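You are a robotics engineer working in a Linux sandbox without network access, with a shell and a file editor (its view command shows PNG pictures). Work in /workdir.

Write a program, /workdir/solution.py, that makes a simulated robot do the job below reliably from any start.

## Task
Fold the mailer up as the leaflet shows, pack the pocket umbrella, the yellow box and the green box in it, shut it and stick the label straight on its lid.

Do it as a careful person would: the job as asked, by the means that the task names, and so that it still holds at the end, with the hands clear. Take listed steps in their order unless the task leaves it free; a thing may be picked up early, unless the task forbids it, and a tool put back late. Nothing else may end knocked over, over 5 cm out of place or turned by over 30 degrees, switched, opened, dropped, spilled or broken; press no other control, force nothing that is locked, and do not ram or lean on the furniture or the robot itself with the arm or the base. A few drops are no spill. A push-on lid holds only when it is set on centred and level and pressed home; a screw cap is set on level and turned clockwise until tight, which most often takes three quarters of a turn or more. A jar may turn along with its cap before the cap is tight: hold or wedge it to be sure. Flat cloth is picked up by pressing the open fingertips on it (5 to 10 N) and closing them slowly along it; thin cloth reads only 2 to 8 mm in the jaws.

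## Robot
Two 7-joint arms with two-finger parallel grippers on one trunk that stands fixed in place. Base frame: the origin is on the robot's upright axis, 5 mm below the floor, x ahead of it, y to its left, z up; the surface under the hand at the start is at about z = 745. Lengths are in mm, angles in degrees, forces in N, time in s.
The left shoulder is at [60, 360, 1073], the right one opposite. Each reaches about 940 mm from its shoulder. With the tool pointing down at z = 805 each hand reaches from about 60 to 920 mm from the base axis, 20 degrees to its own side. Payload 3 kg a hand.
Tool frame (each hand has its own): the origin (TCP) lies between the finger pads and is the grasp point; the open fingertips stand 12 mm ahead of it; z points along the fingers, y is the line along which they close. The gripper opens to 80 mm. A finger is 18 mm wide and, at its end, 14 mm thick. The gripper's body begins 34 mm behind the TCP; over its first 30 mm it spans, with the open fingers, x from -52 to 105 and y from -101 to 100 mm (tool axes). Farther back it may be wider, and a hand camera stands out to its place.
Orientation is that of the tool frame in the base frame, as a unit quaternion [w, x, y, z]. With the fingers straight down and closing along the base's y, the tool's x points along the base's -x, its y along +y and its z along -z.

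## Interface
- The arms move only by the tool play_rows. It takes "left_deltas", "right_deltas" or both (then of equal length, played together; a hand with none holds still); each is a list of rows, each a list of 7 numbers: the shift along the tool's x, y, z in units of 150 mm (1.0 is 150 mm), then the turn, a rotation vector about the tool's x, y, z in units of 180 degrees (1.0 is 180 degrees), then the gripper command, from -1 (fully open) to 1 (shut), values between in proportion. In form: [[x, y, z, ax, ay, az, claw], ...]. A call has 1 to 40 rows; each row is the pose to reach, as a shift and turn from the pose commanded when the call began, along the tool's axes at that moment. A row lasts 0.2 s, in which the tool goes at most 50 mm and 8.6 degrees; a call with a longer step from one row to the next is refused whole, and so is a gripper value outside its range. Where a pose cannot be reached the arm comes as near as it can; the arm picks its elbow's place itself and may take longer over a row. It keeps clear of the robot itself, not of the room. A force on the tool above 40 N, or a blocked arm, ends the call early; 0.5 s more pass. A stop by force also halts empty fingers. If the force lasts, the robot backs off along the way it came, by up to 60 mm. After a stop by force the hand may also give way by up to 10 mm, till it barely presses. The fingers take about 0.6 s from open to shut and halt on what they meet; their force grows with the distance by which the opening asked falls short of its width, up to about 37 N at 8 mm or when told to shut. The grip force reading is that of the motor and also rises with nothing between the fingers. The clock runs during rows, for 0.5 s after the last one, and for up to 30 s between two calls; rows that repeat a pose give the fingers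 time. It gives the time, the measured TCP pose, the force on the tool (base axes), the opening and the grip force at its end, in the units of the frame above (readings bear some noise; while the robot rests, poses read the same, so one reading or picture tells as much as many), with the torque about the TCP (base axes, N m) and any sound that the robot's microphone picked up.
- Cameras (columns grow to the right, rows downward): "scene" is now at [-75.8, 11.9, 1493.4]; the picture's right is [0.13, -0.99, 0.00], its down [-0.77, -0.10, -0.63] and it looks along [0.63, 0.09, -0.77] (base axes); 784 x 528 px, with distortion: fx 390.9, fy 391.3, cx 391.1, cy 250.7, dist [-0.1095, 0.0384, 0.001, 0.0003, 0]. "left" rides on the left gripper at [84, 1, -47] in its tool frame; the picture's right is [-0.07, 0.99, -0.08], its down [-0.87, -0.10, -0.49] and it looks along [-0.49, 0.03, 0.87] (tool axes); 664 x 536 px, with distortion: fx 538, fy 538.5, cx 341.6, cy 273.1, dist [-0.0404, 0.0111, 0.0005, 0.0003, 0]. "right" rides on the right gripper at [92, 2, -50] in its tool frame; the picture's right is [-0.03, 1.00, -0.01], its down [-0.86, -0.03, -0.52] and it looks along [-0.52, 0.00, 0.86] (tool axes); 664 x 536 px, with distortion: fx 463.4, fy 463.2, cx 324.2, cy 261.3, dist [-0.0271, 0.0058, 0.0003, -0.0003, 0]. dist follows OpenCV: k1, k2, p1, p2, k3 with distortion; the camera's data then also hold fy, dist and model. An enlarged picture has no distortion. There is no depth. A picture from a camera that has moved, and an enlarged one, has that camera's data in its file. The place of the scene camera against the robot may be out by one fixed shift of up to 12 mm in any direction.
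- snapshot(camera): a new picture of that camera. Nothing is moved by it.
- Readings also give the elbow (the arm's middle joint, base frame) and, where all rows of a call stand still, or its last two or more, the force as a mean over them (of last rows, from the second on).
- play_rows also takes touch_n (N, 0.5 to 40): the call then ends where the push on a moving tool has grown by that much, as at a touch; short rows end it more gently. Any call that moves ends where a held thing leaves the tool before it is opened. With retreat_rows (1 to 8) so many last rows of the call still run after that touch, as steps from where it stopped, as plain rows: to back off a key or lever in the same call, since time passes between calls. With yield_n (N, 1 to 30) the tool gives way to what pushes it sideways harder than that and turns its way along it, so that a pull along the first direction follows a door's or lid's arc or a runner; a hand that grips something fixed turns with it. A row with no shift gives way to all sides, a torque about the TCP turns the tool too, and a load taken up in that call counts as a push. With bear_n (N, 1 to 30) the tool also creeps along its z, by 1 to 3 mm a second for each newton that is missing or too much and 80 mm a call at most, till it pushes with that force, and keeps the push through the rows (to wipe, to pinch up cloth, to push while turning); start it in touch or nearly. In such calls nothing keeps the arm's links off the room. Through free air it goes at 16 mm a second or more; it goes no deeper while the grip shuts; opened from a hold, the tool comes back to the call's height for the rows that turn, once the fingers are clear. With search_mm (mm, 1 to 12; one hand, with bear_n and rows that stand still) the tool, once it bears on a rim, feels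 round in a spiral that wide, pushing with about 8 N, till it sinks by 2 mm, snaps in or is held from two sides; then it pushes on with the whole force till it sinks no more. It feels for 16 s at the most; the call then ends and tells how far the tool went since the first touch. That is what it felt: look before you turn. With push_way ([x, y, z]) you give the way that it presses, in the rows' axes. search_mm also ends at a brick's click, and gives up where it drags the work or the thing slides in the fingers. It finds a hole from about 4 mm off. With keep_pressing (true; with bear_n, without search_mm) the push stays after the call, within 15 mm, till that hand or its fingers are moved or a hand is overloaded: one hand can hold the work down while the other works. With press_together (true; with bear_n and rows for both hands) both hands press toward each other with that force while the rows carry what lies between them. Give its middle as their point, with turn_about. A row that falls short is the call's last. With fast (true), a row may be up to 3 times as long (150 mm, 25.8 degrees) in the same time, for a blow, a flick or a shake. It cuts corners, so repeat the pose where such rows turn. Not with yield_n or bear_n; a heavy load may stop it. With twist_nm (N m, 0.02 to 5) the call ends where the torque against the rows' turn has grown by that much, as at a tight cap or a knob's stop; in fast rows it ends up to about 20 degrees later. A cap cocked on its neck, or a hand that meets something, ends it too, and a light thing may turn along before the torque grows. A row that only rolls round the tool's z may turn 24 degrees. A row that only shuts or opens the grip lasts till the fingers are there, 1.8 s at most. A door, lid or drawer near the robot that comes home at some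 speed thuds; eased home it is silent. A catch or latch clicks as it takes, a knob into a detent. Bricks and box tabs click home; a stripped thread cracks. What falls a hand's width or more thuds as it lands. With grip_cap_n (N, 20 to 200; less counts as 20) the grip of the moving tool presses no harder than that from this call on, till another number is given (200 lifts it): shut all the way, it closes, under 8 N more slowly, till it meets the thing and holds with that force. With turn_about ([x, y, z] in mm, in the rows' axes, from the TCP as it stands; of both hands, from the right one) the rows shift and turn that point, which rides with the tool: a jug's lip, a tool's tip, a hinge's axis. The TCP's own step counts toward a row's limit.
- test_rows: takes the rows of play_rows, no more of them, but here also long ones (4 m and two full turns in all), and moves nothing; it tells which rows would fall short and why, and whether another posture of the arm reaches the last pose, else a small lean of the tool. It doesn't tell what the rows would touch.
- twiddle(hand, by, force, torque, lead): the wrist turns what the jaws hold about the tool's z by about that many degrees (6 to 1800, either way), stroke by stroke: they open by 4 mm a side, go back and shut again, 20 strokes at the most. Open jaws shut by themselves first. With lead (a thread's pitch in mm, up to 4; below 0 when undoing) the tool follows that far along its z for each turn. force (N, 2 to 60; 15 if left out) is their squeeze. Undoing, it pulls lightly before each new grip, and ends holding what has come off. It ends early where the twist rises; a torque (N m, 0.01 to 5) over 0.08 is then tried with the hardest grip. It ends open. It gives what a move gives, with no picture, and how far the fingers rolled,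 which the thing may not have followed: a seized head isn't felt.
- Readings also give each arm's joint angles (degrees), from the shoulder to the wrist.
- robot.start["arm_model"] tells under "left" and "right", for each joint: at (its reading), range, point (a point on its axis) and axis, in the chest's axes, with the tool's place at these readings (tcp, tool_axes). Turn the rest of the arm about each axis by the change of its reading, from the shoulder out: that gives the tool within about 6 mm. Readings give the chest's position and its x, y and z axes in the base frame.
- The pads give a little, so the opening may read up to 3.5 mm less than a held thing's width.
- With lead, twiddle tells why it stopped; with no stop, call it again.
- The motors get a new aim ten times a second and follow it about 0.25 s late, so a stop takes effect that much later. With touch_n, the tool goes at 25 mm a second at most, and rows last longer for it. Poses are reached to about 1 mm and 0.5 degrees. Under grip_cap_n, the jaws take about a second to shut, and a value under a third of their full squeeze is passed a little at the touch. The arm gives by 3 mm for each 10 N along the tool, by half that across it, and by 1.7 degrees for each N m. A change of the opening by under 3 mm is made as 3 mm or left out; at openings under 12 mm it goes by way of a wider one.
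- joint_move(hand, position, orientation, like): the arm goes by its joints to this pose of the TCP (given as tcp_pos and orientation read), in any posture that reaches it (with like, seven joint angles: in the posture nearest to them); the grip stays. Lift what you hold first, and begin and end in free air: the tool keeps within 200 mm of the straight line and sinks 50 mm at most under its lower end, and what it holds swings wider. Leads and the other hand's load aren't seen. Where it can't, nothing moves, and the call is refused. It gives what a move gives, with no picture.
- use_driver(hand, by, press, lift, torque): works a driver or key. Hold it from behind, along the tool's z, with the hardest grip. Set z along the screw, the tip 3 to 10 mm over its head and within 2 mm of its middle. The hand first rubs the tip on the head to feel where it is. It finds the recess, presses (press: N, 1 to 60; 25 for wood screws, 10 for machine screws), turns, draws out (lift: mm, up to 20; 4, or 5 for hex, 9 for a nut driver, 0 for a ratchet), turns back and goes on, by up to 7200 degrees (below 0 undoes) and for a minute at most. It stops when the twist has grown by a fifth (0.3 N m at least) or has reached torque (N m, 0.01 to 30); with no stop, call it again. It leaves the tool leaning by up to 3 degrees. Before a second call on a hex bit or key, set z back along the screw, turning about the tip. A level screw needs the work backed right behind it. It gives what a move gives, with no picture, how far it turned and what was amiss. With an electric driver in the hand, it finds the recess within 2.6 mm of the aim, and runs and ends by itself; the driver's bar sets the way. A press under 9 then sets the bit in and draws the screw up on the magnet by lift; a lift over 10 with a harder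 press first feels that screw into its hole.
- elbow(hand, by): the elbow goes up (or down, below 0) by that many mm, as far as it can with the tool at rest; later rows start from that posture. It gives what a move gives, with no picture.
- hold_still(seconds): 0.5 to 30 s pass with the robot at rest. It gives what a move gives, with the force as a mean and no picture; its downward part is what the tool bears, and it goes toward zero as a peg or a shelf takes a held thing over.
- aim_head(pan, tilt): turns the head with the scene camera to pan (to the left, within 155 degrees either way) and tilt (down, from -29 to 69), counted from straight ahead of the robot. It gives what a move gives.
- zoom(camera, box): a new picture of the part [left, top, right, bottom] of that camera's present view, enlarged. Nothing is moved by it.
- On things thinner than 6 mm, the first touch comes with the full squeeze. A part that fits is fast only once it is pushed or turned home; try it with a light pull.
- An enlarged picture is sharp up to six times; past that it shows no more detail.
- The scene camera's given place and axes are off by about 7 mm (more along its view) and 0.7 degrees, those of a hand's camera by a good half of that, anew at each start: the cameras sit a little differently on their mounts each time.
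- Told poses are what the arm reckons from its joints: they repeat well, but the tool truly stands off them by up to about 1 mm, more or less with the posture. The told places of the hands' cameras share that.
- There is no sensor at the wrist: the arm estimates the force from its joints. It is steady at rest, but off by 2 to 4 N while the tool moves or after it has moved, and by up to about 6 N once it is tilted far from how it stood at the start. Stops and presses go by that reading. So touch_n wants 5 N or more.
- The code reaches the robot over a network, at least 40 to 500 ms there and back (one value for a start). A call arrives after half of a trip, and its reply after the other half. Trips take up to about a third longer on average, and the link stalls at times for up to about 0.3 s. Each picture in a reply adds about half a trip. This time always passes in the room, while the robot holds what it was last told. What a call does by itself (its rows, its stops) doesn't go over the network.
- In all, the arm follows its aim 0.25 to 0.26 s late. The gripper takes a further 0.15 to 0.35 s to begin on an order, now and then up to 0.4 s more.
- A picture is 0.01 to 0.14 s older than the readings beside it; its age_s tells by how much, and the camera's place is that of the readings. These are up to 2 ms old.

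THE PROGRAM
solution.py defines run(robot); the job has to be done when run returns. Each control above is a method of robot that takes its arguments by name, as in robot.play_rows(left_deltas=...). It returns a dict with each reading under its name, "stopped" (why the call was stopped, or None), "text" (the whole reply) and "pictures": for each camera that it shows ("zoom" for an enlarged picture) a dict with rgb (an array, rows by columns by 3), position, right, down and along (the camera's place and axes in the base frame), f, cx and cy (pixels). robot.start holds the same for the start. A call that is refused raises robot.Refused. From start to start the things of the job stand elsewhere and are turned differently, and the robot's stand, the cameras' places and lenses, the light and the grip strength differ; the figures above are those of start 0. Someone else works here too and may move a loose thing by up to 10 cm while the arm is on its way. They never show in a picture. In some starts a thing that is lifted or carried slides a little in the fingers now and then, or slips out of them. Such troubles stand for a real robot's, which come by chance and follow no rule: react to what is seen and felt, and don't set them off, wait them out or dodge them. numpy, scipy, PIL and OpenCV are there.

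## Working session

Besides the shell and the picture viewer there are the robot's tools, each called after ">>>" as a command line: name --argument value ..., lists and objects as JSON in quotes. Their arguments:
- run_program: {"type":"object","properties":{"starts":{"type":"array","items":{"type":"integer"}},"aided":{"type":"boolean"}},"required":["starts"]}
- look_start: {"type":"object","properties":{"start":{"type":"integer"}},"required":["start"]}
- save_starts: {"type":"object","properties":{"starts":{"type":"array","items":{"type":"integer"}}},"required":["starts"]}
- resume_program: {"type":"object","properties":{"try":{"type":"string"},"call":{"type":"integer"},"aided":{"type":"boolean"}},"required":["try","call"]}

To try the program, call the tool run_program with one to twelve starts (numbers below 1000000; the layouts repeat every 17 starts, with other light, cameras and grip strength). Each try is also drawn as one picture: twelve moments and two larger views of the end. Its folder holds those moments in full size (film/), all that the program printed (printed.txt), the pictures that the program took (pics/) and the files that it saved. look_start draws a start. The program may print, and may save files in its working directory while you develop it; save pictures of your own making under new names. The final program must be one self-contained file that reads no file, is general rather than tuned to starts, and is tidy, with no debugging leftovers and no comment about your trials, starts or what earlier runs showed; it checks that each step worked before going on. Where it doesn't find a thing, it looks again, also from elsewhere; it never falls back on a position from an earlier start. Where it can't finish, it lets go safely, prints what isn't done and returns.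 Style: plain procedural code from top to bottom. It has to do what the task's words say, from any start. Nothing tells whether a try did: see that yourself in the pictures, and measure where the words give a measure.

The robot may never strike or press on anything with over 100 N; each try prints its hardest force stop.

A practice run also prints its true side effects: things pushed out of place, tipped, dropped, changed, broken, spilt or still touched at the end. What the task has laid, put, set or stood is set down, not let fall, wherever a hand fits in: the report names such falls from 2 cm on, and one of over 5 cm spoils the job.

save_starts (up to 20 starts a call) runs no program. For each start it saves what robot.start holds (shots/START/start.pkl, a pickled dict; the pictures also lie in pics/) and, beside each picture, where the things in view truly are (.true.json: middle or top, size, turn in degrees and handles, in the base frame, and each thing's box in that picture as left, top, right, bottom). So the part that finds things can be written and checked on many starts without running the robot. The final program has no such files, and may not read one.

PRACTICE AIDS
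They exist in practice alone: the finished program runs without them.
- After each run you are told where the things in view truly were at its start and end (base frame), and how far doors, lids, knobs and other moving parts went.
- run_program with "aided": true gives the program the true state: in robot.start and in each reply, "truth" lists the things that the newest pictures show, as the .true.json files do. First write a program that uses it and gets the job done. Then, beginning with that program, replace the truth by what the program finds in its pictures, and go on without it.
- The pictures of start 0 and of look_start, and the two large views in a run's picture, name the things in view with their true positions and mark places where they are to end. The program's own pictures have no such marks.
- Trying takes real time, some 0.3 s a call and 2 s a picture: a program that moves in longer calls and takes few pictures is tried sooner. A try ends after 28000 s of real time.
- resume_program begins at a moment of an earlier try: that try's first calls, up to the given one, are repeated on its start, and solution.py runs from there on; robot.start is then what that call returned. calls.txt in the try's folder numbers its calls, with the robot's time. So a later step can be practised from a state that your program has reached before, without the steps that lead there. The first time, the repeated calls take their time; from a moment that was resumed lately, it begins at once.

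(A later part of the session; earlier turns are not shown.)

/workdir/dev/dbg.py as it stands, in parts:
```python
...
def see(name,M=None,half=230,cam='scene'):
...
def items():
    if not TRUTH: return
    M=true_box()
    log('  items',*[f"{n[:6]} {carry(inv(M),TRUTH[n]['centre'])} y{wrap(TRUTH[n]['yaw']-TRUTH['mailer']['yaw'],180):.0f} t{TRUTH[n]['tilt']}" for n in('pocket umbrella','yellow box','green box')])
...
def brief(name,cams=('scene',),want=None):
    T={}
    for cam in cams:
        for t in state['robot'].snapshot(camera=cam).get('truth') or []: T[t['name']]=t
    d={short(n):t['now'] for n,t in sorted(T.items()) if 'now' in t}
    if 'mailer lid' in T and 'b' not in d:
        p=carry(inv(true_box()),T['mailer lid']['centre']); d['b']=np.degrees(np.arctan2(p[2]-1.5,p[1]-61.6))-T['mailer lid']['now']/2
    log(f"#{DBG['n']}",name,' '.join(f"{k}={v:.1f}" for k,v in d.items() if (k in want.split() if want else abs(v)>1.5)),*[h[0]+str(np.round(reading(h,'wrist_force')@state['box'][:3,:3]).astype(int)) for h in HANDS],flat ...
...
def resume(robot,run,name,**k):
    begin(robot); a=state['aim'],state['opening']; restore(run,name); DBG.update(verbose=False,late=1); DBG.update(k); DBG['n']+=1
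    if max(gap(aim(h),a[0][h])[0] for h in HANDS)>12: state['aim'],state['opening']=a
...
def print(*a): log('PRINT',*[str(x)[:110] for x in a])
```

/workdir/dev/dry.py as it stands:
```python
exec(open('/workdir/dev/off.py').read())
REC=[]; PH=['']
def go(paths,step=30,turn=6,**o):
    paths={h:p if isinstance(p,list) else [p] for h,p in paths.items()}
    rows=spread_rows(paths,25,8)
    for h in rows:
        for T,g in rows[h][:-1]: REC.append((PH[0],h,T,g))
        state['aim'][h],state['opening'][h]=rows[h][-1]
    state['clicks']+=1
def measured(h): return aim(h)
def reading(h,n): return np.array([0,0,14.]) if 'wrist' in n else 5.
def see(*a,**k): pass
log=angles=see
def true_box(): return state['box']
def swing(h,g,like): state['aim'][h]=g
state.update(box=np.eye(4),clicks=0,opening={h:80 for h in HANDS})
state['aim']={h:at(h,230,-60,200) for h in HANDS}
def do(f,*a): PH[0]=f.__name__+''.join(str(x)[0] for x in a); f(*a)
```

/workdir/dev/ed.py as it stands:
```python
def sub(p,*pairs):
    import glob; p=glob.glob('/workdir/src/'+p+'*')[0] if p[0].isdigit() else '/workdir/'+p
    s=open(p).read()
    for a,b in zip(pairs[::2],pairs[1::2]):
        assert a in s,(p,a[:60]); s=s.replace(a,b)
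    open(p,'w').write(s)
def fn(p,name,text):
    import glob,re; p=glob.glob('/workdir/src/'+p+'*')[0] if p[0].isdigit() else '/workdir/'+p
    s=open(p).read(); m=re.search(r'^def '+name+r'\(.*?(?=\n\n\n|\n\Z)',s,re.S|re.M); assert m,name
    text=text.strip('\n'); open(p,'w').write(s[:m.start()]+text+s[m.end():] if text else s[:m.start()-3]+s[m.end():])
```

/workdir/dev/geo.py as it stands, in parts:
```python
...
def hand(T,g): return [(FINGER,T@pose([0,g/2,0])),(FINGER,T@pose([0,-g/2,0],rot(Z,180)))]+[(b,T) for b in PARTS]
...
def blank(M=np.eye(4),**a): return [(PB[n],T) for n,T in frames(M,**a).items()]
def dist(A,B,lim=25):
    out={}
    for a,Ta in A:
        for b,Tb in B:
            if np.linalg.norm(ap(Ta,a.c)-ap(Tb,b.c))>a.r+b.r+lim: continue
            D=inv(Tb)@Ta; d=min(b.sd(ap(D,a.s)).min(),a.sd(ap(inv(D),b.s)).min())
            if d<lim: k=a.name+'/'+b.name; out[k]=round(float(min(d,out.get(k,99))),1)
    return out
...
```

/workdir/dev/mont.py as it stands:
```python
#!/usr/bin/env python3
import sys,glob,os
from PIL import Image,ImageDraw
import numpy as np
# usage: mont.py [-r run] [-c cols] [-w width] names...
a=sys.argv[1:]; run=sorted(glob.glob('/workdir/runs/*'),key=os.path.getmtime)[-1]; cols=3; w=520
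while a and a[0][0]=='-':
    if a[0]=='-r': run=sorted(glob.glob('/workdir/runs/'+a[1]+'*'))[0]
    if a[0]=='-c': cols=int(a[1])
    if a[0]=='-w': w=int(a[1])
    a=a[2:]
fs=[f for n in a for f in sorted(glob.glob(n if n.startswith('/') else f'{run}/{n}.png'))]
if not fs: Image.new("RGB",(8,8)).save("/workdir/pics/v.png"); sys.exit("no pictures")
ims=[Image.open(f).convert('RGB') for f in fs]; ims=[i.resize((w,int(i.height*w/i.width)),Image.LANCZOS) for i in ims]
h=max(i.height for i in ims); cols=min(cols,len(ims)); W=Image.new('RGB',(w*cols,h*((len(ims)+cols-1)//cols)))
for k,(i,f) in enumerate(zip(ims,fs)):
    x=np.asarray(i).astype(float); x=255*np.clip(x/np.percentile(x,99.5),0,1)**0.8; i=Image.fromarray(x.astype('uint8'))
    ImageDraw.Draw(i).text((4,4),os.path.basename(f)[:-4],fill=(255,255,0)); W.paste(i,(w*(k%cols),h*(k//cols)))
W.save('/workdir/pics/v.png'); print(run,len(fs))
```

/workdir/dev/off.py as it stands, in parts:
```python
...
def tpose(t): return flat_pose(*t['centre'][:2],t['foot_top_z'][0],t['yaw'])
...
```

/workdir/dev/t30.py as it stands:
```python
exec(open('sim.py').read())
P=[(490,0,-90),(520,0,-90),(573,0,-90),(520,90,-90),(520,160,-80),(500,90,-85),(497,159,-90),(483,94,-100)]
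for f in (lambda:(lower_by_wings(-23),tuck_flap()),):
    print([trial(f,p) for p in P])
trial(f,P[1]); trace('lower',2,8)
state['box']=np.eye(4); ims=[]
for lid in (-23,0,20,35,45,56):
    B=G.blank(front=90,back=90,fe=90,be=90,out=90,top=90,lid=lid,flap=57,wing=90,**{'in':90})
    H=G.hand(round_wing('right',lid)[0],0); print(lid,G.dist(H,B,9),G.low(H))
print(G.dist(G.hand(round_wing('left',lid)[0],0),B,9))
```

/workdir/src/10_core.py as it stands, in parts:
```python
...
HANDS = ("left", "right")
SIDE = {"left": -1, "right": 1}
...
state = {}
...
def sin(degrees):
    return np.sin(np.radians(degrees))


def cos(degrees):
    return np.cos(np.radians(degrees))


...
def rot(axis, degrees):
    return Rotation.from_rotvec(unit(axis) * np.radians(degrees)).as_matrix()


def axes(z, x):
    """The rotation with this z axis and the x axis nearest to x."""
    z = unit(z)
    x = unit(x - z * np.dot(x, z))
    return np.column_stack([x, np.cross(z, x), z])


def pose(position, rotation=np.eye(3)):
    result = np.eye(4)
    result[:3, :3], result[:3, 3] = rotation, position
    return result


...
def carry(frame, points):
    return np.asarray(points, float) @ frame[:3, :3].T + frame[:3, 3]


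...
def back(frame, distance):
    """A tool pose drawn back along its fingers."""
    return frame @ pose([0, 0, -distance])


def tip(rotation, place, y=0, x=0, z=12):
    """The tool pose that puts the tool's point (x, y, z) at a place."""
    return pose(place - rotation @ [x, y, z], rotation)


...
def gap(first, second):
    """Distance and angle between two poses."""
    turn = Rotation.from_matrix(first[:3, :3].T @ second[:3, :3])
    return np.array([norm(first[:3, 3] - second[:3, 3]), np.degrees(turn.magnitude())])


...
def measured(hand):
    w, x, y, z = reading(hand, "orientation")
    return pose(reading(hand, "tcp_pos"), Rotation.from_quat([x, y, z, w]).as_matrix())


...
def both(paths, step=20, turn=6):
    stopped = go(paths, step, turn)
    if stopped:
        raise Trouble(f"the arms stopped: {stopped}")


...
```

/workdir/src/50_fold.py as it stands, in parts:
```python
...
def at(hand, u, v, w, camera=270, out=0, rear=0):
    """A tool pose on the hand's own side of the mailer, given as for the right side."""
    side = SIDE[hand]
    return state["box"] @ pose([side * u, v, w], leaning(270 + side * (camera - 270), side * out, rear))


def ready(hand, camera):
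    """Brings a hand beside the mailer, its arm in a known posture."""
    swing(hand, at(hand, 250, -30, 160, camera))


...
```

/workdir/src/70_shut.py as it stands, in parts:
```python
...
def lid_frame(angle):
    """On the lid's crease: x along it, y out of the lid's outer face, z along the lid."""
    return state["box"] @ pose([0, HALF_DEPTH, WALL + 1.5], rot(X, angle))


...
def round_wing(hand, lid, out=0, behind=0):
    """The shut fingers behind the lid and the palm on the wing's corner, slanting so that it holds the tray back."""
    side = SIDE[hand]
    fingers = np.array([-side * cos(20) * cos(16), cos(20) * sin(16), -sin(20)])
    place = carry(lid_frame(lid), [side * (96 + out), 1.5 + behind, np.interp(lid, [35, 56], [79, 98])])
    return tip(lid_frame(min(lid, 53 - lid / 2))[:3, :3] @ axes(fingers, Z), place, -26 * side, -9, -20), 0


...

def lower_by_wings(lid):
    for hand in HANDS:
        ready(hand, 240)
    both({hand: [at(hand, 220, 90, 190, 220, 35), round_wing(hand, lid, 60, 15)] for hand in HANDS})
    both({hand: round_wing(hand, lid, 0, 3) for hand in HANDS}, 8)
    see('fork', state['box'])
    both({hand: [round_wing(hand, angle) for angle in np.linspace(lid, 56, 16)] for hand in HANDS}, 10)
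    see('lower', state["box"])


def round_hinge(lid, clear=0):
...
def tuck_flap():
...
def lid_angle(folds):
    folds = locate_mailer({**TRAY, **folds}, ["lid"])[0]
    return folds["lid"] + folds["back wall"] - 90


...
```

```bash
cd /workdir; W=260 dev/lg; python3 dev/mont.py -c 3 -w 460 '0[3-8]*'
```

```text
/workdir/runs/101_start4
#281 locate [517.  82. -91.] 0.68 err [-0.1 -1.   0.5 -0. ] lid=-20/None
#312 locate [517.  82. -91.] 0.66 err [-0.5 -0.5  0.5 -0.5] lid=-20/-22.6
#318 pic 03fork wL=88.7 lid=-26.6 wR=88.6 flap=56.9 ('at', [1, 1, 1], 0)
#320 pic 04lower wL=86.3 lid=38.1 wR=86.3 ('at', [0, -22, 2], 0)
#321 locate [500.  86. -90.] 0.34 err [-4.4  5.   0.5 -1. ] lid=45/38.1
#328 pic 06tuck b=91.3 wL=87.9 lid=54.7 flap=115.3 ('at', [10, 1, -1], 0)
#330 pic 07tuck b=91.3 wL=88.5 lid=73.3 wR=88.5 flap=101.3 ('at', [9, 1, 0], 0)
#335 pic 08press b=91.1 wL=88.9 lid=91.1 flap=88.5 ('at', [9, 0, 0], 0)
#343 locate [499.  77. -90.] 0.5 err [-0.4 -1.3  0.5 -0.4]
[343 shut] 
/workdir/runs/101_start4 6
```

View /workdir/pics/v.png

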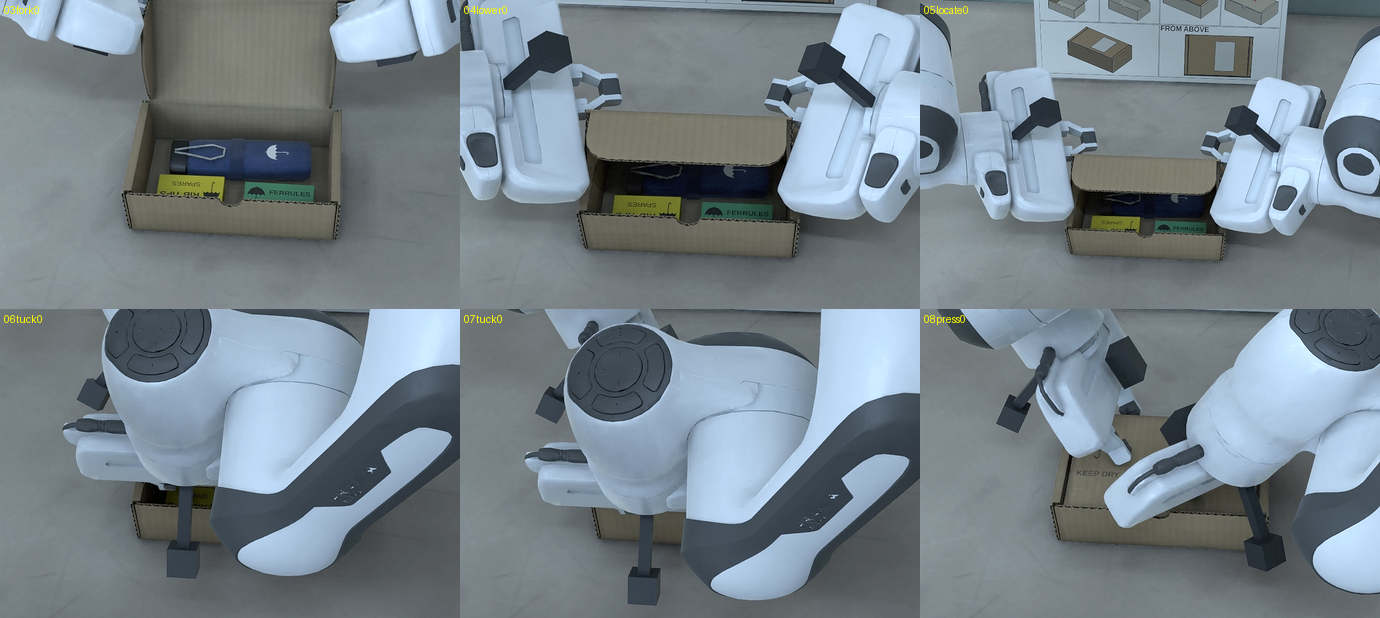

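```bash
cd /workdir; cat > dev/t31.py <<'EOF'
exec(open('sim.py').read())
state['box']=np.eye(4)
def rw(lid,b,al,yaw=16,out=0):
    fingers = np.array([-cos(20) * cos(yaw), cos(20) * sin(yaw), -sin(20)])
    return tip(lid_frame(b)[:3, :3] @ axes(fingers, Z), carry(lid_frame(lid), [96+out, 1.5, al]), -26, -9, -20)
for lid,b,al in ((42,42,79),(45,42,79),(45,40,76),(50,42,76),(50,40,73),(56,42,73),(56,38,70),(56,34,66),(56,42,79)):
    B=G.blank(front=90,back=90,fe=90,be=90,out=90,top=90,lid=lid,flap=57,wing=90,**{'in':90})
    H=G.hand(rw(lid,b,al),0); print(lid,b,al,G.dist(H,B,12))
EOF
cd dev; python3 t31.py
```

```text
42 42 79 {'finger/lid': 0.7, 'finger/wingR': 2.1, 'body/front': 7.5, 'body/lid': 6.0, 'body/feR': 5.9, 'body/wingR': -2.8, 'body/outR': 4.7, 'body/topR': 3.5, 'body/inR': 5.4}
45 42 79 {'finger/lid': 1.2, 'finger/wingR': 2.4, 'body/front': 6.2, 'body/lid': 5.5, 'body/flap': 11.3, 'body/feR': 3.0, 'body/wingR': -2.1, 'body/outR': 2.4, 'body/topR': 1.3, 'body/inR': 2.3}
45 40 76 {'finger/lid': 1.6, 'finger/wingR': 2.5, 'body/front': 6.3, 'body/lid': 5.7, 'body/feR': 2.9, 'body/wingR': -2.7, 'body/outR': 2.6, 'body/topR': 1.3, 'body/inR': 2.2}
50 42 76 {'finger/lid': 1.8, 'finger/wingR': 2.9, 'body/front': 1.5, 'body/lid': 5.4, 'body/feR': -1.7, 'body/wingR': -1.9, 'body/outR': -3.0, 'body/topR': -3.3, 'body/inR': -1.4}
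50 40 73 {'finger/lid': 1.8, 'finger/wingR': 3.0, 'body/front': 2.1, 'body/lid': 4.6, 'body/feR': -1.9, 'body/wingR': -2.5, 'body/outR': -2.6, 'body/topR': -2.7, 'body/inR': -1.7}
56 42 73 {'finger/lid': 1.7, 'finger/wingR': 3.0, 'body/front': -5.3, 'body/lid': 4.1, 'body/flap': 12.0, 'body/feR': -7.3, 'body/wingR': -1.4, 'body/outR': -7.8, 'body/topR': -9.7, 'body/inR': -6.5}
56 38 70 {'finger/lid': 1.7, 'finger/wingR': 3.2, 'body/front': -3.9, 'body/lid': 4.3, 'body/feR': -6.0, 'body/wingR': -1.5, 'body/outR': -5.8, 'body/topR': -7.7, 'body/inR': -5.3}
56 34 66 {'finger/lid': 1.7, 'finger/wingR': 3.0, 'body/front': -2.0, 'body/lid': 3.3, 'body/feR': -4.4, 'body/wingR': -2.5, 'body/outR': -4.5, 'body/topR': -6.4, 'body/inR': -4.0}
56 42 79 {'finger/lid': 1.7, 'finger/wingR': 3.0, 'body/front': -6.6, 'body/lid': 4.2, 'body/flap': 9.7, 'body/feR': -5.4, 'body/wingR': 0.9, 'body/outR': -5.2, 'body/topR': -7.1, 'body/inR': -4.7}
```

```bash
cd /workdir; python3 - <<'EOF'
t=open('dev/t31.py').read()
t=t[:t.index('for lid,b,al')]+'''for lid,b,al,yaw in ((35,28,75,16),(45,28,68,16),(50,26,64,16),(56,24,62,16),(56,18,60,16),(56,24,66,22),(56,20,66,24),(56,24,70,26),(50,26,70,22),(59,20,66,26)):
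    B=G.blank(front=90,back=90,fe=90,be=90,out=90,top=90,lid=lid,flap=57,wing=90,**{'in':90})
    H=G.hand(rw(lid,b,al,yaw),0); print(lid,b,al,yaw,{k:v for k,v in G.dist(H,B,12).items() if k.split('/')[1] in('lid','wingR','topR','flap')})
'''
open('dev/t31.py','w').write(t)
EOF
cd dev; python3 t31.py
```

```text
35 28 75 16 {'finger/lid': 1.6, 'finger/wingR': 2.7, 'body/lid': 5.1, 'body/wingR': -2.6}
45 28 68 16 {'finger/lid': 1.7, 'finger/wingR': 3.3, 'body/lid': 3.6, 'body/wingR': -2.6, 'body/topR': 7.7}
50 26 64 16 {'finger/lid': 1.6, 'finger/wingR': 2.9, 'body/lid': 3.0, 'body/wingR': -3.1, 'body/topR': 4.5}
56 24 62 16 {'finger/lid': 1.7, 'finger/wingR': 2.5, 'body/lid': 2.3, 'body/flap': 9.2, 'body/wingR': -3.1, 'body/topR': 0.7}
56 18 60 16 {'finger/lid': 1.4, 'finger/wingR': 2.1, 'body/lid': 0.8, 'body/flap': 4.8, 'body/wingR': -3.6, 'body/topR': 7.2}
56 24 66 22 {'finger/lid': 1.9, 'finger/wingR': 2.7, 'body/lid': 0.3, 'body/flap': 4.0, 'body/wingR': -5.5, 'body/topR': 4.5}
56 20 66 24 {'finger/lid': 2.0, 'finger/wingR': 2.5, 'body/lid': -1.0, 'body/flap': -0.1, 'body/wingR': -6.7, 'body/topR': 8.6}
56 24 70 26 {'finger/lid': 1.7, 'finger/wingR': 2.6, 'body/lid': -1.5, 'body/flap': 0.6, 'body/wingR': -5.9, 'body/topR': 6.9}
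50 26 70 22 {'finger/lid': 1.9, 'finger/wingR': 3.0, 'body/lid': 2.1, 'body/flap': 8.2, 'body/wingR': -4.9, 'body/topR': 8.5}
59 20 66 26 {'finger/lid': 2.0, 'finger/wingR': 2.3, 'body/lid': -3.0, 'body/flap': -4.3, 'body/wingR': -7.7, 'body/topR': 6.8}
```

```bash
cd /workdir; python3 - <<'EOF'
exec(open('/workdir/dev/ed.py').read())
sub('70','np.interp(lid, [35, 56], [79, 98])','np.interp(lid, [20, 40, 56], [79, 67, 62])','min(lid, 53 - lid / 2)','min(lid, 20)')
EOF
cd dev; python3 t30.py | grep -v ^lower; cd ..; dev/mk e32
```

```text
['103/12j7 ', '104/18j7 ', '106/31j6 ', ' 91/24j4 ', ' 93/16j4 ', ' 99/16j4 ', ' 78/20j4 ', ' 71/13j5 ']
-23 {'finger/lid': 0.7, 'finger/wingR': 2.1, 'body/lid': 6.0, 'body/wingR': -2.8} (84.8, 'body')
0 {'finger/lid': 0.7, 'finger/wingR': 2.1, 'body/lid': 6.0, 'body/wingR': -2.8} (105.6, 'box')
20 {'finger/lid': 0.7, 'finger/wingR': 2.1, 'body/lid': 6.0, 'body/wingR': -2.8} (101.0, 'box')
35 {'finger/lid': 1.7, 'finger/wingR': 3.1, 'body/lid': 4.5, 'body/wingR': -2.3} (84.5, 'box')
45 {'finger/lid': 1.7, 'finger/wingR': 2.9, 'body/lid': 2.8, 'body/wingR': -2.6} (73.6, 'box')
56 {'finger/lid': 1.6, 'finger/wingR': 2.3, 'body/front': 5.7, 'body/lid': 0.7, 'body/flap': 5.4, 'body/feR': 7.2, 'body/wingR': -3.0, 'body/outR': 7.2, 'body/topR': 5.7, 'body/inR': 7.2} (62.2, 'box')
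{'finger/lid': 1.1, 'finger/wingL': 2.5, 'body/front': 5.7, 'body/lid': 0.7, 'body/flap': 5.2, 'body/feL': 7.2, 'body/wingL': -3.0, 'body/outL': 7.2, 'body/topL': 5.7, 'body/inL': 7.2}
```

>>> resume_program --try "098_start4" --call 278 --aided true

```text
start 4: the program ran to its end; ended at 721 s after 61 calls; force stops 0; side effects: none; picture: runs/102_start4/film.png
truly, at the start (base frame, mm): mailer middle [504.0, 141.0, 744.0], turned -97.0 degrees; pocket umbrella middle [662.0, 352.0, 755.0], turned -125.0 degrees; mailer inside top [508.0, 140.0, 745.0], turned -97.0 degrees; yellow box middle [433.0, -137.0, 753.0], turned 158.0 degrees; green box middle [441.0, 425.0, 754.0], turned -64.0 degrees; label middle [566.0, -255.0, 817.0], turned -107.0 degrees; mailer right inner wall middle [481.0, -55.0, 744.0], turned to 0.0 degrees (shut 90.0, open 0.0); mailer right front ear middle [401.0, 25.0, 744.0], turned to -0.0 degrees (shut 90.0, open 0.0); mailer right wall top middle [485.0, -23.0, 744.0], turned to 0.0 degrees (shut 90.0, open 0.0); mailer right outer wall middle [489.0, 9.0, 744.0], turned to 0.0 degrees (shut 90.0, open 0.0); mailer left front ear middle [431.0, 278.0, 744.0], turned to -0.0 degrees (shut 90.0, open 0.0); mailer right back ear middle [578.0, 4.0, 744.0], turned to 0.0 degrees (shut 90.0, open 0.0); mailer left wall top middle [524.0, 304.0, 744.0], turned to 0.0 degrees (shut 90.0, open 0.0); mailer left inner wall middle [527.0, 336.0, 744.0], turned to 0.0 degrees (shut 90.0, open 0.0); mailer left outer wall middle [520.0, 272.0, 744.0], turned to -0.0 degrees (shut 90.0, open 0.0); mailer front wall middle [415.0, 151.0, 744.0], turned to 0.0 degrees (shut 90.0, open 0.0)
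truly, at the end (base frame, mm): mailer middle [516.0, 78.0, 744.0], turned -94.0 degrees; pocket umbrella middle [545.0, 72.0, 758.0], turned 88.0 degrees; mailer inside top [520.0, 77.0, 745.0], turned -94.0 degrees; yellow box middle [496.0, 126.0, 756.0], turned 86.0 degrees; green box middle [483.0, 33.0, 757.0], turned -94.0 degrees; label middle [566.0, -255.0, 817.0], turned -107.0 degrees; mailer left wall top middle [523.0, 178.0, 802.0], turned to 90.1 degrees (shut 90.0, open 0.0); label feeder middle [602.0, -266.0, 780.0], turned -107.0 degrees; tin lid middle [400.0, -822.0, 902.0], turned 180.0 degrees; mailer left outer wall middle [523.0, 181.0, 773.0], turned to 89.5 degrees (shut 90.0, open 0.0); mailer left lid wing middle [523.0, 170.0, 778.0], turned to 88.9 degrees (shut 90.0, open 0.0); mailer left inner wall middle [523.0, 174.0, 773.0], turned to 89.2 degrees (shut 90.0, open 0.0); grease tin middle [400.0, -822.0, 877.0], turned 180.0 degrees
truly, parts that move: mailer right inner wall turns from 90 (shut) to 0 (open) degrees: 0 at the start, 0 to 90.3 on the way, 90.3 at the end; mailer right front ear turns from 90 (shut) to 0 (open) degrees: -0 at the start, -0 to 89.5 on the way, 89.5 at the end; mailer right wall top turns from 90 (shut) to 0 (open) degrees: 0 at the start, 0 to 89 on the way, 89 at the end; mailer right outer wall turns from 90 (shut) to 0 (open) degrees: 0 at the start, 0 to 89.5 on the way, 89.5 at the end; mailer left front ear turns from 90 (shut) to 0 (open) degrees: -0 at the start, -0 to 89.5 on the way, 89.5 at the end; mailer right back ear turns from 90 (shut) to 0 (open) degrees: 0 at the start, 0 to 89.6 on the way, 89.5 at the end; mailer left wall top turns from 90 (shut) to 0 (open) degrees: 0 at the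 start, 0 to 90.2 on the way, 90.1 at the end; mailer left inner wall turns from 90 (shut) to 0 (open) degrees: 0 at the start, 0 to 89.4 on the way, 89.2 at the end
```

```bash
cd /workdir; W=260 dev/lg
```

```text
/workdir/runs/102_start4
#281 locate [517.  82. -91.] 0.68 err [-0.2 -1.1  0.5 -0. ] lid=-20/None
#312 locate [517.  81. -90.] 0.66 err [-0.4 -0.8  0.5 -0.3] lid=-20/-22.6
#318 pic 03fork wL=88.9 lid=-26.6 wR=88.9 flap=56.8 ('at', [0, 1, 0], 0)
#320 pic 04lower wL=85.3 lid=35.5 wR=85.7 ('at', [0, 2, 0], 0)
#321 locate [518.  81. -90.] 0.55 err [-0.3 -0.5  0.5 -0. ] lid=40/35.6
#326 pic 06tuck b=91.3 wL=88.0 lid=57.2 flap=128.5 ('at', [1, -3, -9], 0)
#328 pic 07tuck b=91.3 wL=88.4 lid=70.2 wR=88.4 flap=114.6 ('at', [3, -3, -7], 0)
#333 pic 08press b=91.1 wL=88.9 lid=91.1 flap=88.4 ('at', [3, -2, -4], 0)
#339 locate [513.  78. -94.] 0.66 err [ 0.5 -2.6  0.5 -0.2]
[339 shut] 
```

```bash
cd /workdir; python3 dev/mont.py -c 2 -w 600 '0[45]*'; python3 -c "
import pickle
v,r,t=pickle.load(open('runs/102_start4/04lower0.view','rb'))
for k in r:
    if k.startswith(('left','right')): print(k,r[k])
print(t['mailer'],t['mailer lid'])
"
```

```text
/workdir/runs/102_start4 2
left_tcp_pos [559.4, 169.2, 858.2]
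left_orientation [0.248, 0.559, -0.547, 0.572]
left_wrist_force [-1.6, 11.8, 20.5]
left_wrist_torque [-0.28, -0.33, 0.82]
left_grip_width 0.0
left_finger_force 17.1
left_joint angles [-9.1, 25.8, 13.5, 136.2, 109.0, 64.6, -5.1]
left_elbow [270.1, 373.9, 1323.0]
right_tcp_pos [558.8, -7.3, 857.8]
right_orientation [-0.249, 0.564, 0.546, 0.568]
right_wrist_force [-1.1, -8.9, 22.2]
right_wrist_torque [-0.66, -0.1, -0.06]
right_grip_width 0.0
right_finger_force 16.6
right_joint angles [4.1, 31.5, 21.6, 126.9, 127.7, 52.9, -8.9]
right_elbow [288.0, -313.0, 1303.0]
left joints allow a turn about the tool's z of [200.0, -120.0]
right joints allow a turn about the tool's z of [220.0, -210.0]
{'name': 'mailer', 'centre': [519.0, 81.0, 744.0], 'size': [206.0, 123.0, 3.0], 'yaw': -90.0, 'tilt': 0, 'foot_top_z': [742.0, 745.0]} {'name': 'mailer lid', 'centre': [544.0, 81.0, 850.0], 'moves': 'turns', 'axis': [0.0, -1.0, 0.0], 'pivot': [579.0, 81.0, 802.0], 'now': 35.5, 'shut_open': [90.0, 0.0]}
```

View /workdir/pics/v.png

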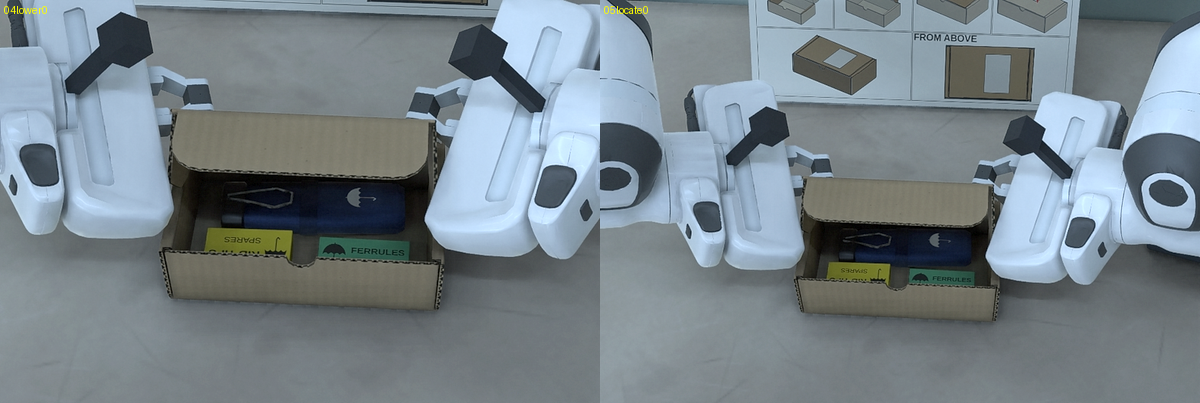

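```bash
cd /workdir; python3 - <<'EOF'
exec(open('/workdir/dev/ed.py').read())
sub('70','''    fingers = np.array([-side * cos(20) * cos(16), cos(20) * sin(16), -sin(20)])
''','''    slant = np.interp(lid, [45, 57], [27, 20])
    fingers = np.array([-side * cos(20) * cos(slant), cos(20) * sin(slant), -sin(20)])
''','side * (96 + out), 1.5 + behind','side * (95 + out), behind - 2')
EOF
cd dev; python3 t30.py | grep -v ^lower; cd ..; cat > dev/e34.py <<'EOF'
def B(n): brief(n,('scene','left','right'),'wL wR lid flap')
def run(robot):
    resume(robot,'098_start4','pack',n=310,loc=1); lid=lid_angle({"flap": 57, "left wing": 50, "right wing": 50,"lid": -20})
    for hand in HANDS:
        ready(hand, 240)
    both({hand: [at(hand, 220, 90, 190, 220, 35), round_wing(hand, lid, 60, 15)] for hand in HANDS})
    both({hand: round_wing(hand, lid, 0, 3) for hand in HANDS}, 8); B('in')
    for a in (0,20,30,38,45,51,56):
        both({hand: [round_wing(hand, angle) for angle in np.linspace(lid, a, 4)] for hand in HANDS}, 10); lid=a; B(str(a))
    tuck_flap()
EOF
dev/mk e34; sed -n 306,313p runs/102_start4/calls.txt
```

```text
['103/12j7 ', '104/19j7 ', '106/31j6 ', ' 83/20j5 ', ' 86/16j4 ', ' 91/16j4 ', ' 73/11j5 ', ' 66/ 1j5 ']
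-23 {'finger/lid': -2.1, 'finger/wingR': -0.7, 'body/lid': 5.9, 'body/wingR': -11.0} (91.3, 'body')
0 {'finger/lid': -2.1, 'finger/wingR': -0.7, 'body/lid': 5.9, 'body/wingR': -11.0} (105.6, 'box')
20 {'finger/lid': -2.1, 'finger/wingR': -0.7, 'body/lid': 5.9, 'body/wingR': -11.0} (97.6, 'box')
35 {'finger/lid': -0.2, 'finger/wingR': 0.9, 'body/lid': 2.8, 'body/wingR': -11.8} (80.2, 'box')
45 {'finger/lid': -0.3, 'finger/wingR': 0.8, 'body/lid': 1.2, 'body/wingR': -11.0} (68.9, 'box')
56 {'finger/lid': -1.2, 'finger/wingR': 0.1, 'body/front': 3.4, 'body/lid': 0.5, 'body/flap': 4.8, 'body/feR': 4.7, 'body/wingR': -6.4, 'body/outR': 5.4, 'body/topR': 4.2, 'body/inR': 4.3} (58.3, 'box')
{'finger/lid': -1.4, 'finger/wingL': 0.1, 'body/front': 3.4, 'body/lid': 0.5, 'body/flap': 4.9, 'body/feL': 4.7, 'body/wingL': -6.4, 'body/outL': 5.4, 'body/topL': 4.2, 'body/inL': 4.3}
306 643.2 s play_rows
307 646.0 s play_rows
308 648.7 s play_rows
309 649.8 s play_rows
310 651.9 s joint_move
311 654.5 s joint_move
312 654.7 s zoom
313 659.5 s joint_move
```

>>> resume_program --try "102_start4" --call 310 --aided true

```text
start 4: the program ran to its end; ended at 702 s after 44 calls; force stops 1, the hardest at 46 N; side effects: um box lid is still touched; um box right dust is still touched; picture: runs/103_start4/film.png
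truly, at the start (base frame, mm): mailer middle [504.0, 141.0, 744.0], turned -97.0 degrees; pocket umbrella middle [662.0, 352.0, 755.0], turned -125.0 degrees; mailer inside top [508.0, 140.0, 745.0], turned -97.0 degrees; yellow box middle [433.0, -137.0, 753.0], turned 158.0 degrees; green box middle [441.0, 425.0, 754.0], turned -64.0 degrees; label middle [566.0, -255.0, 817.0], turned -107.0 degrees; mailer right inner wall middle [481.0, -55.0, 744.0], turned to 0.0 degrees (shut 90.0, open 0.0); mailer right front ear middle [401.0, 25.0, 744.0], turned to -0.0 degrees (shut 90.0, open 0.0); mailer right wall top middle [485.0, -23.0, 744.0], turned to 0.0 degrees (shut 90.0, open 0.0); mailer right outer wall middle [489.0, 9.0, 744.0], turned to 0.0 degrees (shut 90.0, open 0.0); mailer left front ear middle [431.0, 278.0, 744.0], turned to -0.0 degrees (shut 90.0, open 0.0); mailer right back ear middle [578.0, 4.0, 744.0], turned to 0.0 degrees (shut 90.0, open 0.0); mailer left wall top middle [524.0, 304.0, 744.0], turned to 0.0 degrees (shut 90.0, open 0.0); mailer left inner wall middle [527.0, 336.0, 744.0], turned to 0.0 degrees (shut 90.0, open 0.0); mailer left outer wall middle [520.0, 272.0, 744.0], turned to -0.0 degrees (shut 90.0, open 0.0); mailer front wall middle [415.0, 151.0, 744.0], turned to 0.0 degrees (shut 90.0, open 0.0)
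truly, at the end (base frame, mm): mailer middle [536.0, 70.0, 744.0], turned -111.0 degrees; pocket umbrella middle [560.0, 58.0, 758.0], turned 73.0 degrees; yellow box middle [524.0, 123.0, 756.0], turned 71.0 degrees; green box middle [488.0, 38.0, 757.0], turned -109.0 degrees; mailer left lid wing middle [568.0, 157.0, 823.0], turned to 87.8 degrees (shut 90.0, open 0.0); mailer left wall top middle [572.0, 163.0, 802.0], turned to 89.8 degrees (shut 90.0, open 0.0); mailer right lid wing middle [502.0, -16.0, 823.0], turned to 89.7 degrees (shut 90.0, open 0.0); mailer lid middle [548.0, 65.0, 839.0], turned to 50.8 degrees (shut 90.0, open 0.0); mailer right wall top middle [501.0, -24.0, 802.0], turned to 88.9 degrees (shut 90.0, open 0.0); mailer left inner wall middle [571.0, 160.0, 773.0], turned to 89.5 degrees (shut 90.0, open 0.0); mailer left outer wall middle [573.0, 166.0, 773.0], turned to 89.5 degrees (shut 90.0, open 0.0); mailer right outer wall middle [500.0, -27.0, 773.0], turned to 89.5 degrees (shut 90.0, open 0.0); mailer back wall middle [593.0, 48.0, 773.0], turned to 91.3 degrees (shut 90.0, open 0.0); mailer right front ear middle [469.0, -12.0, 772.0], turned to 89.5 degrees (shut 90.0, open 0.0); mailer tuck flap middle [482.0, 90.0, 867.0], turned to 56.7 degrees (shut 90.0, open 0.0); mailer front wall middle [479.0, 92.0, 773.0], turned to 89.5 degrees (shut 90.0, open 0.0)
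truly, parts that move: mailer right inner wall turns from 90 (shut) to 0 (open) degrees: 0 at the start, 0 to 90.4 on the way, 90.4 at the end; mailer right front ear turns from 90 (shut) to 0 (open) degrees: -0 at the start, -0 to 89.5 on the way, 89.5 at the end; mailer right wall top turns from 90 (shut) to 0 (open) degrees: 0 at the start, 0 to 89 on the way, 88.9 at the end; mailer right outer wall turns from 90 (shut) to 0 (open) degrees: 0 at the start, 0 to 89.5 on the way, 89.5 at the end; mailer left front ear turns from 90 (shut) to 0 (open) degrees: -0 at the start, -0 to -0 on the way, -0 at the end; mailer right back ear turns from 90 (shut) to 0 (open) degrees: 0 at the start, 0 to 89.5 on the way, 89.5 at the end; mailer left wall top turns from 90 (shut) to 0 (open) degrees: 0 at the start, 0 to 89.9 on the way, 89.8 at the end; mailer left inner wall turns from 90 (shut) to 0 (open) degrees: 0 at the start, 0 to 89.5 on the way, 89.5 at the end
```

```bash
cd /workdir; W=260 dev/lg
```

```text
/workdir/runs/103_start4
#312 locate [517.  81. -90.] 0.65 err [-0.4 -0.9  0.5 -0.4] lid=-20/-22.6
#319 in wL=98.1 lid=-26.0 wR=99.3 flap=56.8 l[-5 -2 -2] r[3 0 2] [0 1 0]
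#323 0 wL=99.3 lid=-4.6 wR=99.1 flap=56.8 l[-5 -2 -3] r[3 2 1] [0 2 0]
#327 20 wL=99.3 lid=14.5 wR=99.8 flap=56.8 l[-5 -2 -3] r[ 2 -1  1] [0 1 0]
#331 30 wL=99.3 lid=22.4 wR=99.7 flap=56.8 l[-5 -4  0] r[0 1 4] [0 1 0]
#335 38 wL=98.6 lid=28.6 wR=98.8 flap=56.8 l[-6 -4  5] r[ 4 -2  8] [0 2 0]
#339 45 wL=97.7 lid=33.6 wR=97.8 l[-7 -4  4] r[ 7 -3  8] [0 2 0]
#343 51 wL=92.8 lid=37.1 wR=93.3 l[-11  -4   8] r[ 8  0 12] [0 2 0]
#347 56 wL=93.8 lid=46.6 wR=92.2 l[-9 -4  0] r[ 7 -1  6] [-1  3  0]
#348 locate [517.  84. -89.] 0.41 err [-2.4 -2.7  0.5  0.9] lid=50/46.6
 #352 tuck_flap l e[41.2  7.4] F[0 3 4] g79.5[  5  36   7 102  34  71 -85] stopped in row 6 (left hand): force at 46 N (the r 
EXC Trouble('the left arm stopped: stopped in row 6 (left hand): the force on the tool passed its limit at 46 N (the readings are from after the stop); the commanded pose is now the measured one') [('run', 1652), ('tuck_flap', 1409), ('move', 202)]
#354 pic 03exc b=91.3 wL=87.8 lid=50.8 wR=89.6 flap=56.7 ('at', [16, 18, -22], 0)
```

```bash
cd /workdir; python3 - <<'EOF'
exec(open('/workdir/dev/ed.py').read())
fn('70','round_wing','''def round_wing(hand, lid, slope, along=79, out=0, behind=0):
    """The shut fingers behind the lid and the palm on the wing's corner, slanting so that it holds the tray back."""
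    side = SIDE[hand]
    fingers = np.array([-side * cos(20) * cos(27), cos(20) * sin(27), -sin(20)])
    place = carry(lid_frame(lid), [side * (100 + out), behind - 9, along])
    return tip(lid_frame(slope)[:3, :3] @ axes(fingers, Z), place, -26 * side, -9, -20), 0
''')
fn('70','lower_by_wings','''def lower_by_wings(lid):
    for hand in HANDS:
        ready(hand, 240)
    both({hand: [at(hand, 220, 90, 190, 220, 35), round_wing(hand, lid, lid, out=60, behind=20)] for hand in HANDS})
    both({hand: round_wing(hand, lid, lid, behind=3) for hand in HANDS}, 8)
    see('fork', state['box'])
    keys = [*np.linspace((lid, lid), (20, 20), 6), (30, 20, 73), (40, 20, 67), (50, 20, 64), (56, 15, 100), (66, 8, 102), (55, 12, 100)]
    both({hand: [round_wing(hand, *key) for key in keys] for hand in HANDS}, 10)
    see('lower', state["box"])
''')
t=open('dev/t30.py').read().replace("for lid in (-23,0,20,35,45,56):","for key in ((0,0),(40, 20, 67), (50, 20, 64), (56, 15, 100), (66, 8, 102), (55, 12, 100)):\n    lid=key[0]").replace("'right',lid","'right',*key").replace("'left',lid","'left',*key")
open('dev/t30.py','w').write(t)
EOF
cd dev; python3 t30.py | grep -v ^lower; cd ..; cat > dev/e34.py <<'EOF'
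def B(n): brief(n,('scene','left','right'),'wL wR lid flap')
def run(robot):
    resume(robot,'098_start4','pack',n=310,loc=1); lid=lid_angle({"flap": 57, "left wing": 50, "right wing": 50,"lid": -20})
    for hand in HANDS:
        ready(hand, 240)
    both({hand: [at(hand, 220, 90, 190, 220, 35), round_wing(hand, lid, lid, out=60, behind=20)] for hand in HANDS})
    both({hand: round_wing(hand, lid, lid, behind=3) for hand in HANDS}, 8); B('in')
    for key in [(0,0),(20, 20), (30, 20, 73), (40, 20, 67), (50, 20, 64), (56, 15, 100), (66, 8, 102), (55, 12, 100)]:
        both({hand: round_wing(hand, *key) for hand in HANDS}, 10); B(str(key))
    tuck_flap()
EOF
dev/mk e34
```

```text
['103/11j7 ', '104/18j7 ', '106/31j6 ', ' 86/18j5 ', ' 89/16j4 ', ' 94/16j4 ', ' 75/ 8j5 ', ' 68/ 1j5 ']
0 {'finger/lid': -2.6, 'finger/wingR': -1.6, 'body/wingR': -3.9} (105.6, 'box')
40 {'finger/lid': -1.8, 'finger/wingR': -1.0, 'body/lid': 8.8, 'body/wingR': -5.8} (69.6, 'box')
50 {'finger/lid': -2.4, 'finger/wingR': -1.9, 'body/front': 5.0, 'body/lid': 5.9, 'body/feR': 7.0, 'body/wingR': -5.0, 'body/outR': 7.4, 'body/topR': 5.6, 'body/inR': 7.1} (58.3, 'box')
56 {'finger/lid': -4.1, 'finger/wingR': -2.7, 'finger/flap': 7.7, 'body/lid': 7.4, 'body/flap': 1.7} (72.7, 'box')
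66 {'finger/lid': -5.7, 'finger/wingR': -4.9, 'body/lid': 7.4, 'body/flap': 3.9} (58.3, 'box')
55 {'finger/lid': -4.2, 'finger/wingR': -3.2, 'finger/flap': 7.9, 'body/lid': 7.4, 'body/flap': 1.7} (74.5, 'box')
{'finger/lid': -4.2, 'finger/flap': 7.9, 'finger/wingL': -3.2, 'body/lid': 7.4, 'body/flap': 1.7}
```

>>> resume_program --try "102_start4" --call 310 --aided true

```text
start 4: the program ran to its end; ended at 728 s after 57 calls; force stops 0; side effects: none; picture: runs/104_start4/film.png
truly, at the start (base frame, mm): mailer middle [504.0, 141.0, 744.0], turned -97.0 degrees; pocket umbrella middle [662.0, 352.0, 755.0], turned -125.0 degrees; mailer inside top [508.0, 140.0, 745.0], turned -97.0 degrees; yellow box middle [433.0, -137.0, 753.0], turned 158.0 degrees; green box middle [441.0, 425.0, 754.0], turned -64.0 degrees; label middle [566.0, -255.0, 817.0], turned -107.0 degrees; mailer right inner wall middle [481.0, -55.0, 744.0], turned to 0.0 degrees (shut 90.0, open 0.0); mailer right front ear middle [401.0, 25.0, 744.0], turned to -0.0 degrees (shut 90.0, open 0.0); mailer right wall top middle [485.0, -23.0, 744.0], turned to 0.0 degrees (shut 90.0, open 0.0); mailer right outer wall middle [489.0, 9.0, 744.0], turned to 0.0 degrees (shut 90.0, open 0.0); mailer left front ear middle [431.0, 278.0, 744.0], turned to -0.0 degrees (shut 90.0, open 0.0); mailer right back ear middle [578.0, 4.0, 744.0], turned to 0.0 degrees (shut 90.0, open 0.0); mailer left wall top middle [524.0, 304.0, 744.0], turned to 0.0 degrees (shut 90.0, open 0.0); mailer left inner wall middle [527.0, 336.0, 744.0], turned to 0.0 degrees (shut 90.0, open 0.0); mailer left outer wall middle [520.0, 272.0, 744.0], turned to -0.0 degrees (shut 90.0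, open 0.0); mailer front wall middle [415.0, 151.0, 744.0], turned to 0.0 degrees (shut 90.0, open 0.0)
truly, at the end (base frame, mm): mailer middle [493.0, 70.0, 744.0], turned -90.0 degrees; label middle [566.0, -255.0, 817.0], turned -107.0 degrees; mailer right wall top middle [493.0, -31.0, 802.0], turned to 88.9 degrees (shut 90.0, open 0.0); mailer right front ear middle [459.0, -31.0, 772.0], turned to 89.5 degrees (shut 90.0, open 0.0); mailer left wall top middle [492.0, 170.0, 802.0], turned to 89.8 degrees (shut 90.0, open 0.0); mailer right outer wall middle [493.0, -34.0, 773.0], turned to 89.5 degrees (shut 90.0, open 0.0); mailer right lid wing middle [493.0, -23.0, 778.0], turned to 88.9 degrees (shut 90.0, open 0.0); mailer right inner wall middle [493.0, -27.0, 774.0], turned to 90.4 degrees (shut 90.0, open 0.0); mailer left outer wall middle [492.0, 173.0, 773.0], turned to 89.5 degrees (shut 90.0, open 0.0); mailer left inner wall middle [492.0, 166.0, 773.0], turned to 89.5 degrees (shut 90.0, open 0.0); mailer left lid wing middle [492.0, 162.0, 778.0], turned to 88.9 degrees (shut 90.0, open 0.0); mailer left front ear middle [458.0, 170.0, 772.0], turned to 89.5 degrees (shut 90.0, open 0.0); label feeder middle [602.0, -266.0, 780.0], turned -107.0 degrees; mailer lid middle [493.0, 70.0, 800.0], turned to 91.1 degrees (shut 90.0, open 0.0); mailer front wall middle [431.0, 69.0, 773.0], turned to 89.2 degrees (shut 90.0, open 0.0); mailer tuck flap middle [434.0, 69.0, 772.0], turned to 88.5 degrees (shut 90.0, open 0.0)
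truly, parts that move: mailer right inner wall turns from 90 (shut) to 0 (open) degrees: 0 at the start, 0 to 90.4 on the way, 90.4 at the end; mailer right front ear turns from 90 (shut) to 0 (open) degrees: -0 at the start, -0 to 89.5 on the way, 89.5 at the end; mailer right wall top turns from 90 (shut) to 0 (open) degrees: 0 at the start, 0 to 88.9 on the way, 88.9 at the end; mailer right outer wall turns from 90 (shut) to 0 (open) degrees: 0 at the start, 0 to 89.5 on the way, 89.5 at the end; mailer left front ear turns from 90 (shut) to 0 (open) degrees: -0 at the start, -0 to 89.5 on the way, 89.5 at the end; mailer right back ear turns from 90 (shut) to 0 (open) degrees: 0 at the start, 0 to 89.5 on the way, 89.5 at the end; mailer left wall top turns from 90 (shut) to 0 (open) degrees: 0 at the start, 0 to 89.9 on the way, 89.8 at the end; mailer left inner wall turns from 90 (shut) to 0 (open) degrees: 0 at the start, 0 to 89.5 on the way, 89.5 at the end
```

```bash
cd /workdir; W=260 dev/lg
```

```text
/workdir/runs/104_start4
#312 locate [517.  81. -90.] 0.65 err [-0.4 -0.9  0.5 -0.4] lid=-20/-22.6
#319 in wL=91.0 lid=-26.1 wR=88.8 flap=56.8 l[-4 -2 -2] r[3 0 1] [0 1 0]
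#323 (0, 0) wL=92.6 lid=-5.3 wR=90.4 flap=56.8 l[-3 -3 -2] r[ 1  2 -2] [0 1 0]
#327 (20, 20) wL=92.6 lid=13.8 wR=92.0 flap=56.8 l[-2 -2 -2] r[ 0 -1  1] [ 0 -2  0]
#331 (30, 20, 73) wL=92.8 lid=21.5 wR=92.6 flap=56.8 l[-4 -1 -1] r[ 1 -2  4] [ 0 -1  0]
#335 (40, 20, 67) wL=94.5 lid=29.9 wR=94.4 l[-4 -3  0] r[ 4 -1  4] [ 0 -1  0]
#339 (50, 20, 64) wL=95.7 lid=37.4 wR=97.0 l[-4 -5  8] r[ 1 -1 11] [ 0 -1  0]
#343 (56, 15, 100) wL=91.8 lid=34.7 wR=92.6 l[ 0 -2 -2] r[-5  1  0] [  1 -33   0]
#347 (66, 8, 102) wL=89.9 lid=51.5 wR=95.9 l[-2 -5  8] r[ 0 -3  8] [  1 -33   0]
#351 (55, 12, 100) wL=88.7 lid=38.8 wR=89.1 l[ 0 -4 -2] r[-1 -1  1] [  1 -30   1]
#352 locate [492.  84. -90.] 0.37 err [-2.8  4.8  0.5 -0.9] lid=45/38.8
#358 pic 03tuck b=91.3 wL=87.9 lid=55.6 wR=87.9 flap=113.0 ('at', [15, 2, -1], 0)
#360 pic 04tuck b=91.3 wL=88.5 lid=74.1 wR=88.5 ('at', [15, 2, 0], 0)
#365 pic 05press b=91.2 wL=88.9 lid=91.1 wR=88.9 flap=88.5 ('at', [14, 1, 0], 0)
```

```bash
cd /workdir/dev; cat > t31.py <<'EOF'
exec(open('sim.py').read())
import glob
for f in ['104_start4/02locate0','103_start4/02locate0','102_start4/04lower0','102_start4/03fork0','101_start4/04lower0']:
    v,r,t=pickle.load(open(f'/workdir/runs/{f}.view','rb')); state['readings']=r
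    M=tpose(t['mailer']); L=t['mailer lid']; P=np.array(L['pivot']); print(f,L['now'],carry(inv(M),P),carry(inv(M),L['centre']))
    F=pose(P,M[:3,:3]@rot(X,L['now']+1.3))
    for h in ('right',):
        T=measured(h); print(' ',gap(T,v['state']['aim'][h]),*[carry(inv(T)@F,[SIDE[h]*93,1.5,a]) for a in (50,65,80,95,110)])
EOF
python3 t31.py
```

```text
104_start4/02locate0 38.8 [ 0.1 61.  60. ] [  0.4  22.  106. ]
  [724.3 164.5] [ -48.5 -288.6 -641.2] [ -48.3 -278.9 -652.7] [ -48.1 -269.2 -664.2] [ -48.  -259.6 -675.6] [ -47.8 -249.9 -687.1]
103_start4/02locate0 46.6 [ 1. 60. 60.] [  0.  16. 100.]
  [726.9 174.4] [ -48.  -313.9 -636.6] [ -48.  -302.8 -646.7] [ -48.  -291.6 -656.7] [ -48.  -280.5 -666.8] [ -48.  -269.4 -676.9]
102_start4/04lower0 35.5 [ 0. 60. 60.] [  0.  25. 108.]
  [729.8 178.2] [ -48.  -320.2 -642.9] [ -48.  -311.3 -654.9] [ -48.  -302.3 -667. ] [ -48.  -293.3 -679. ] [ -48.  -284.3 -691. ]
102_start4/03fork0 -26.6 [ 0. 62. 60.] [  0.  90. 113.]
  [782.9 154.2] [ -48.  -372.7 -646.6] [ -48.  -379.1 -660.1] [ -48.  -385.5 -673.7] [ -48.  -392.  -687.2] [ -48.  -398.4 -700.8]
101_start4/04lower0 38.1 [ 0. 60. 60.] [  0.4  22.  106. ]
  [736.6 179.1] [ -49.5 -296.1 -641.6] [ -49.3 -286.5 -653.2] [ -49.1 -277.  -664.8] [ -49.  -267.5 -676.4] [ -48.8 -258.  -688. ]
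```

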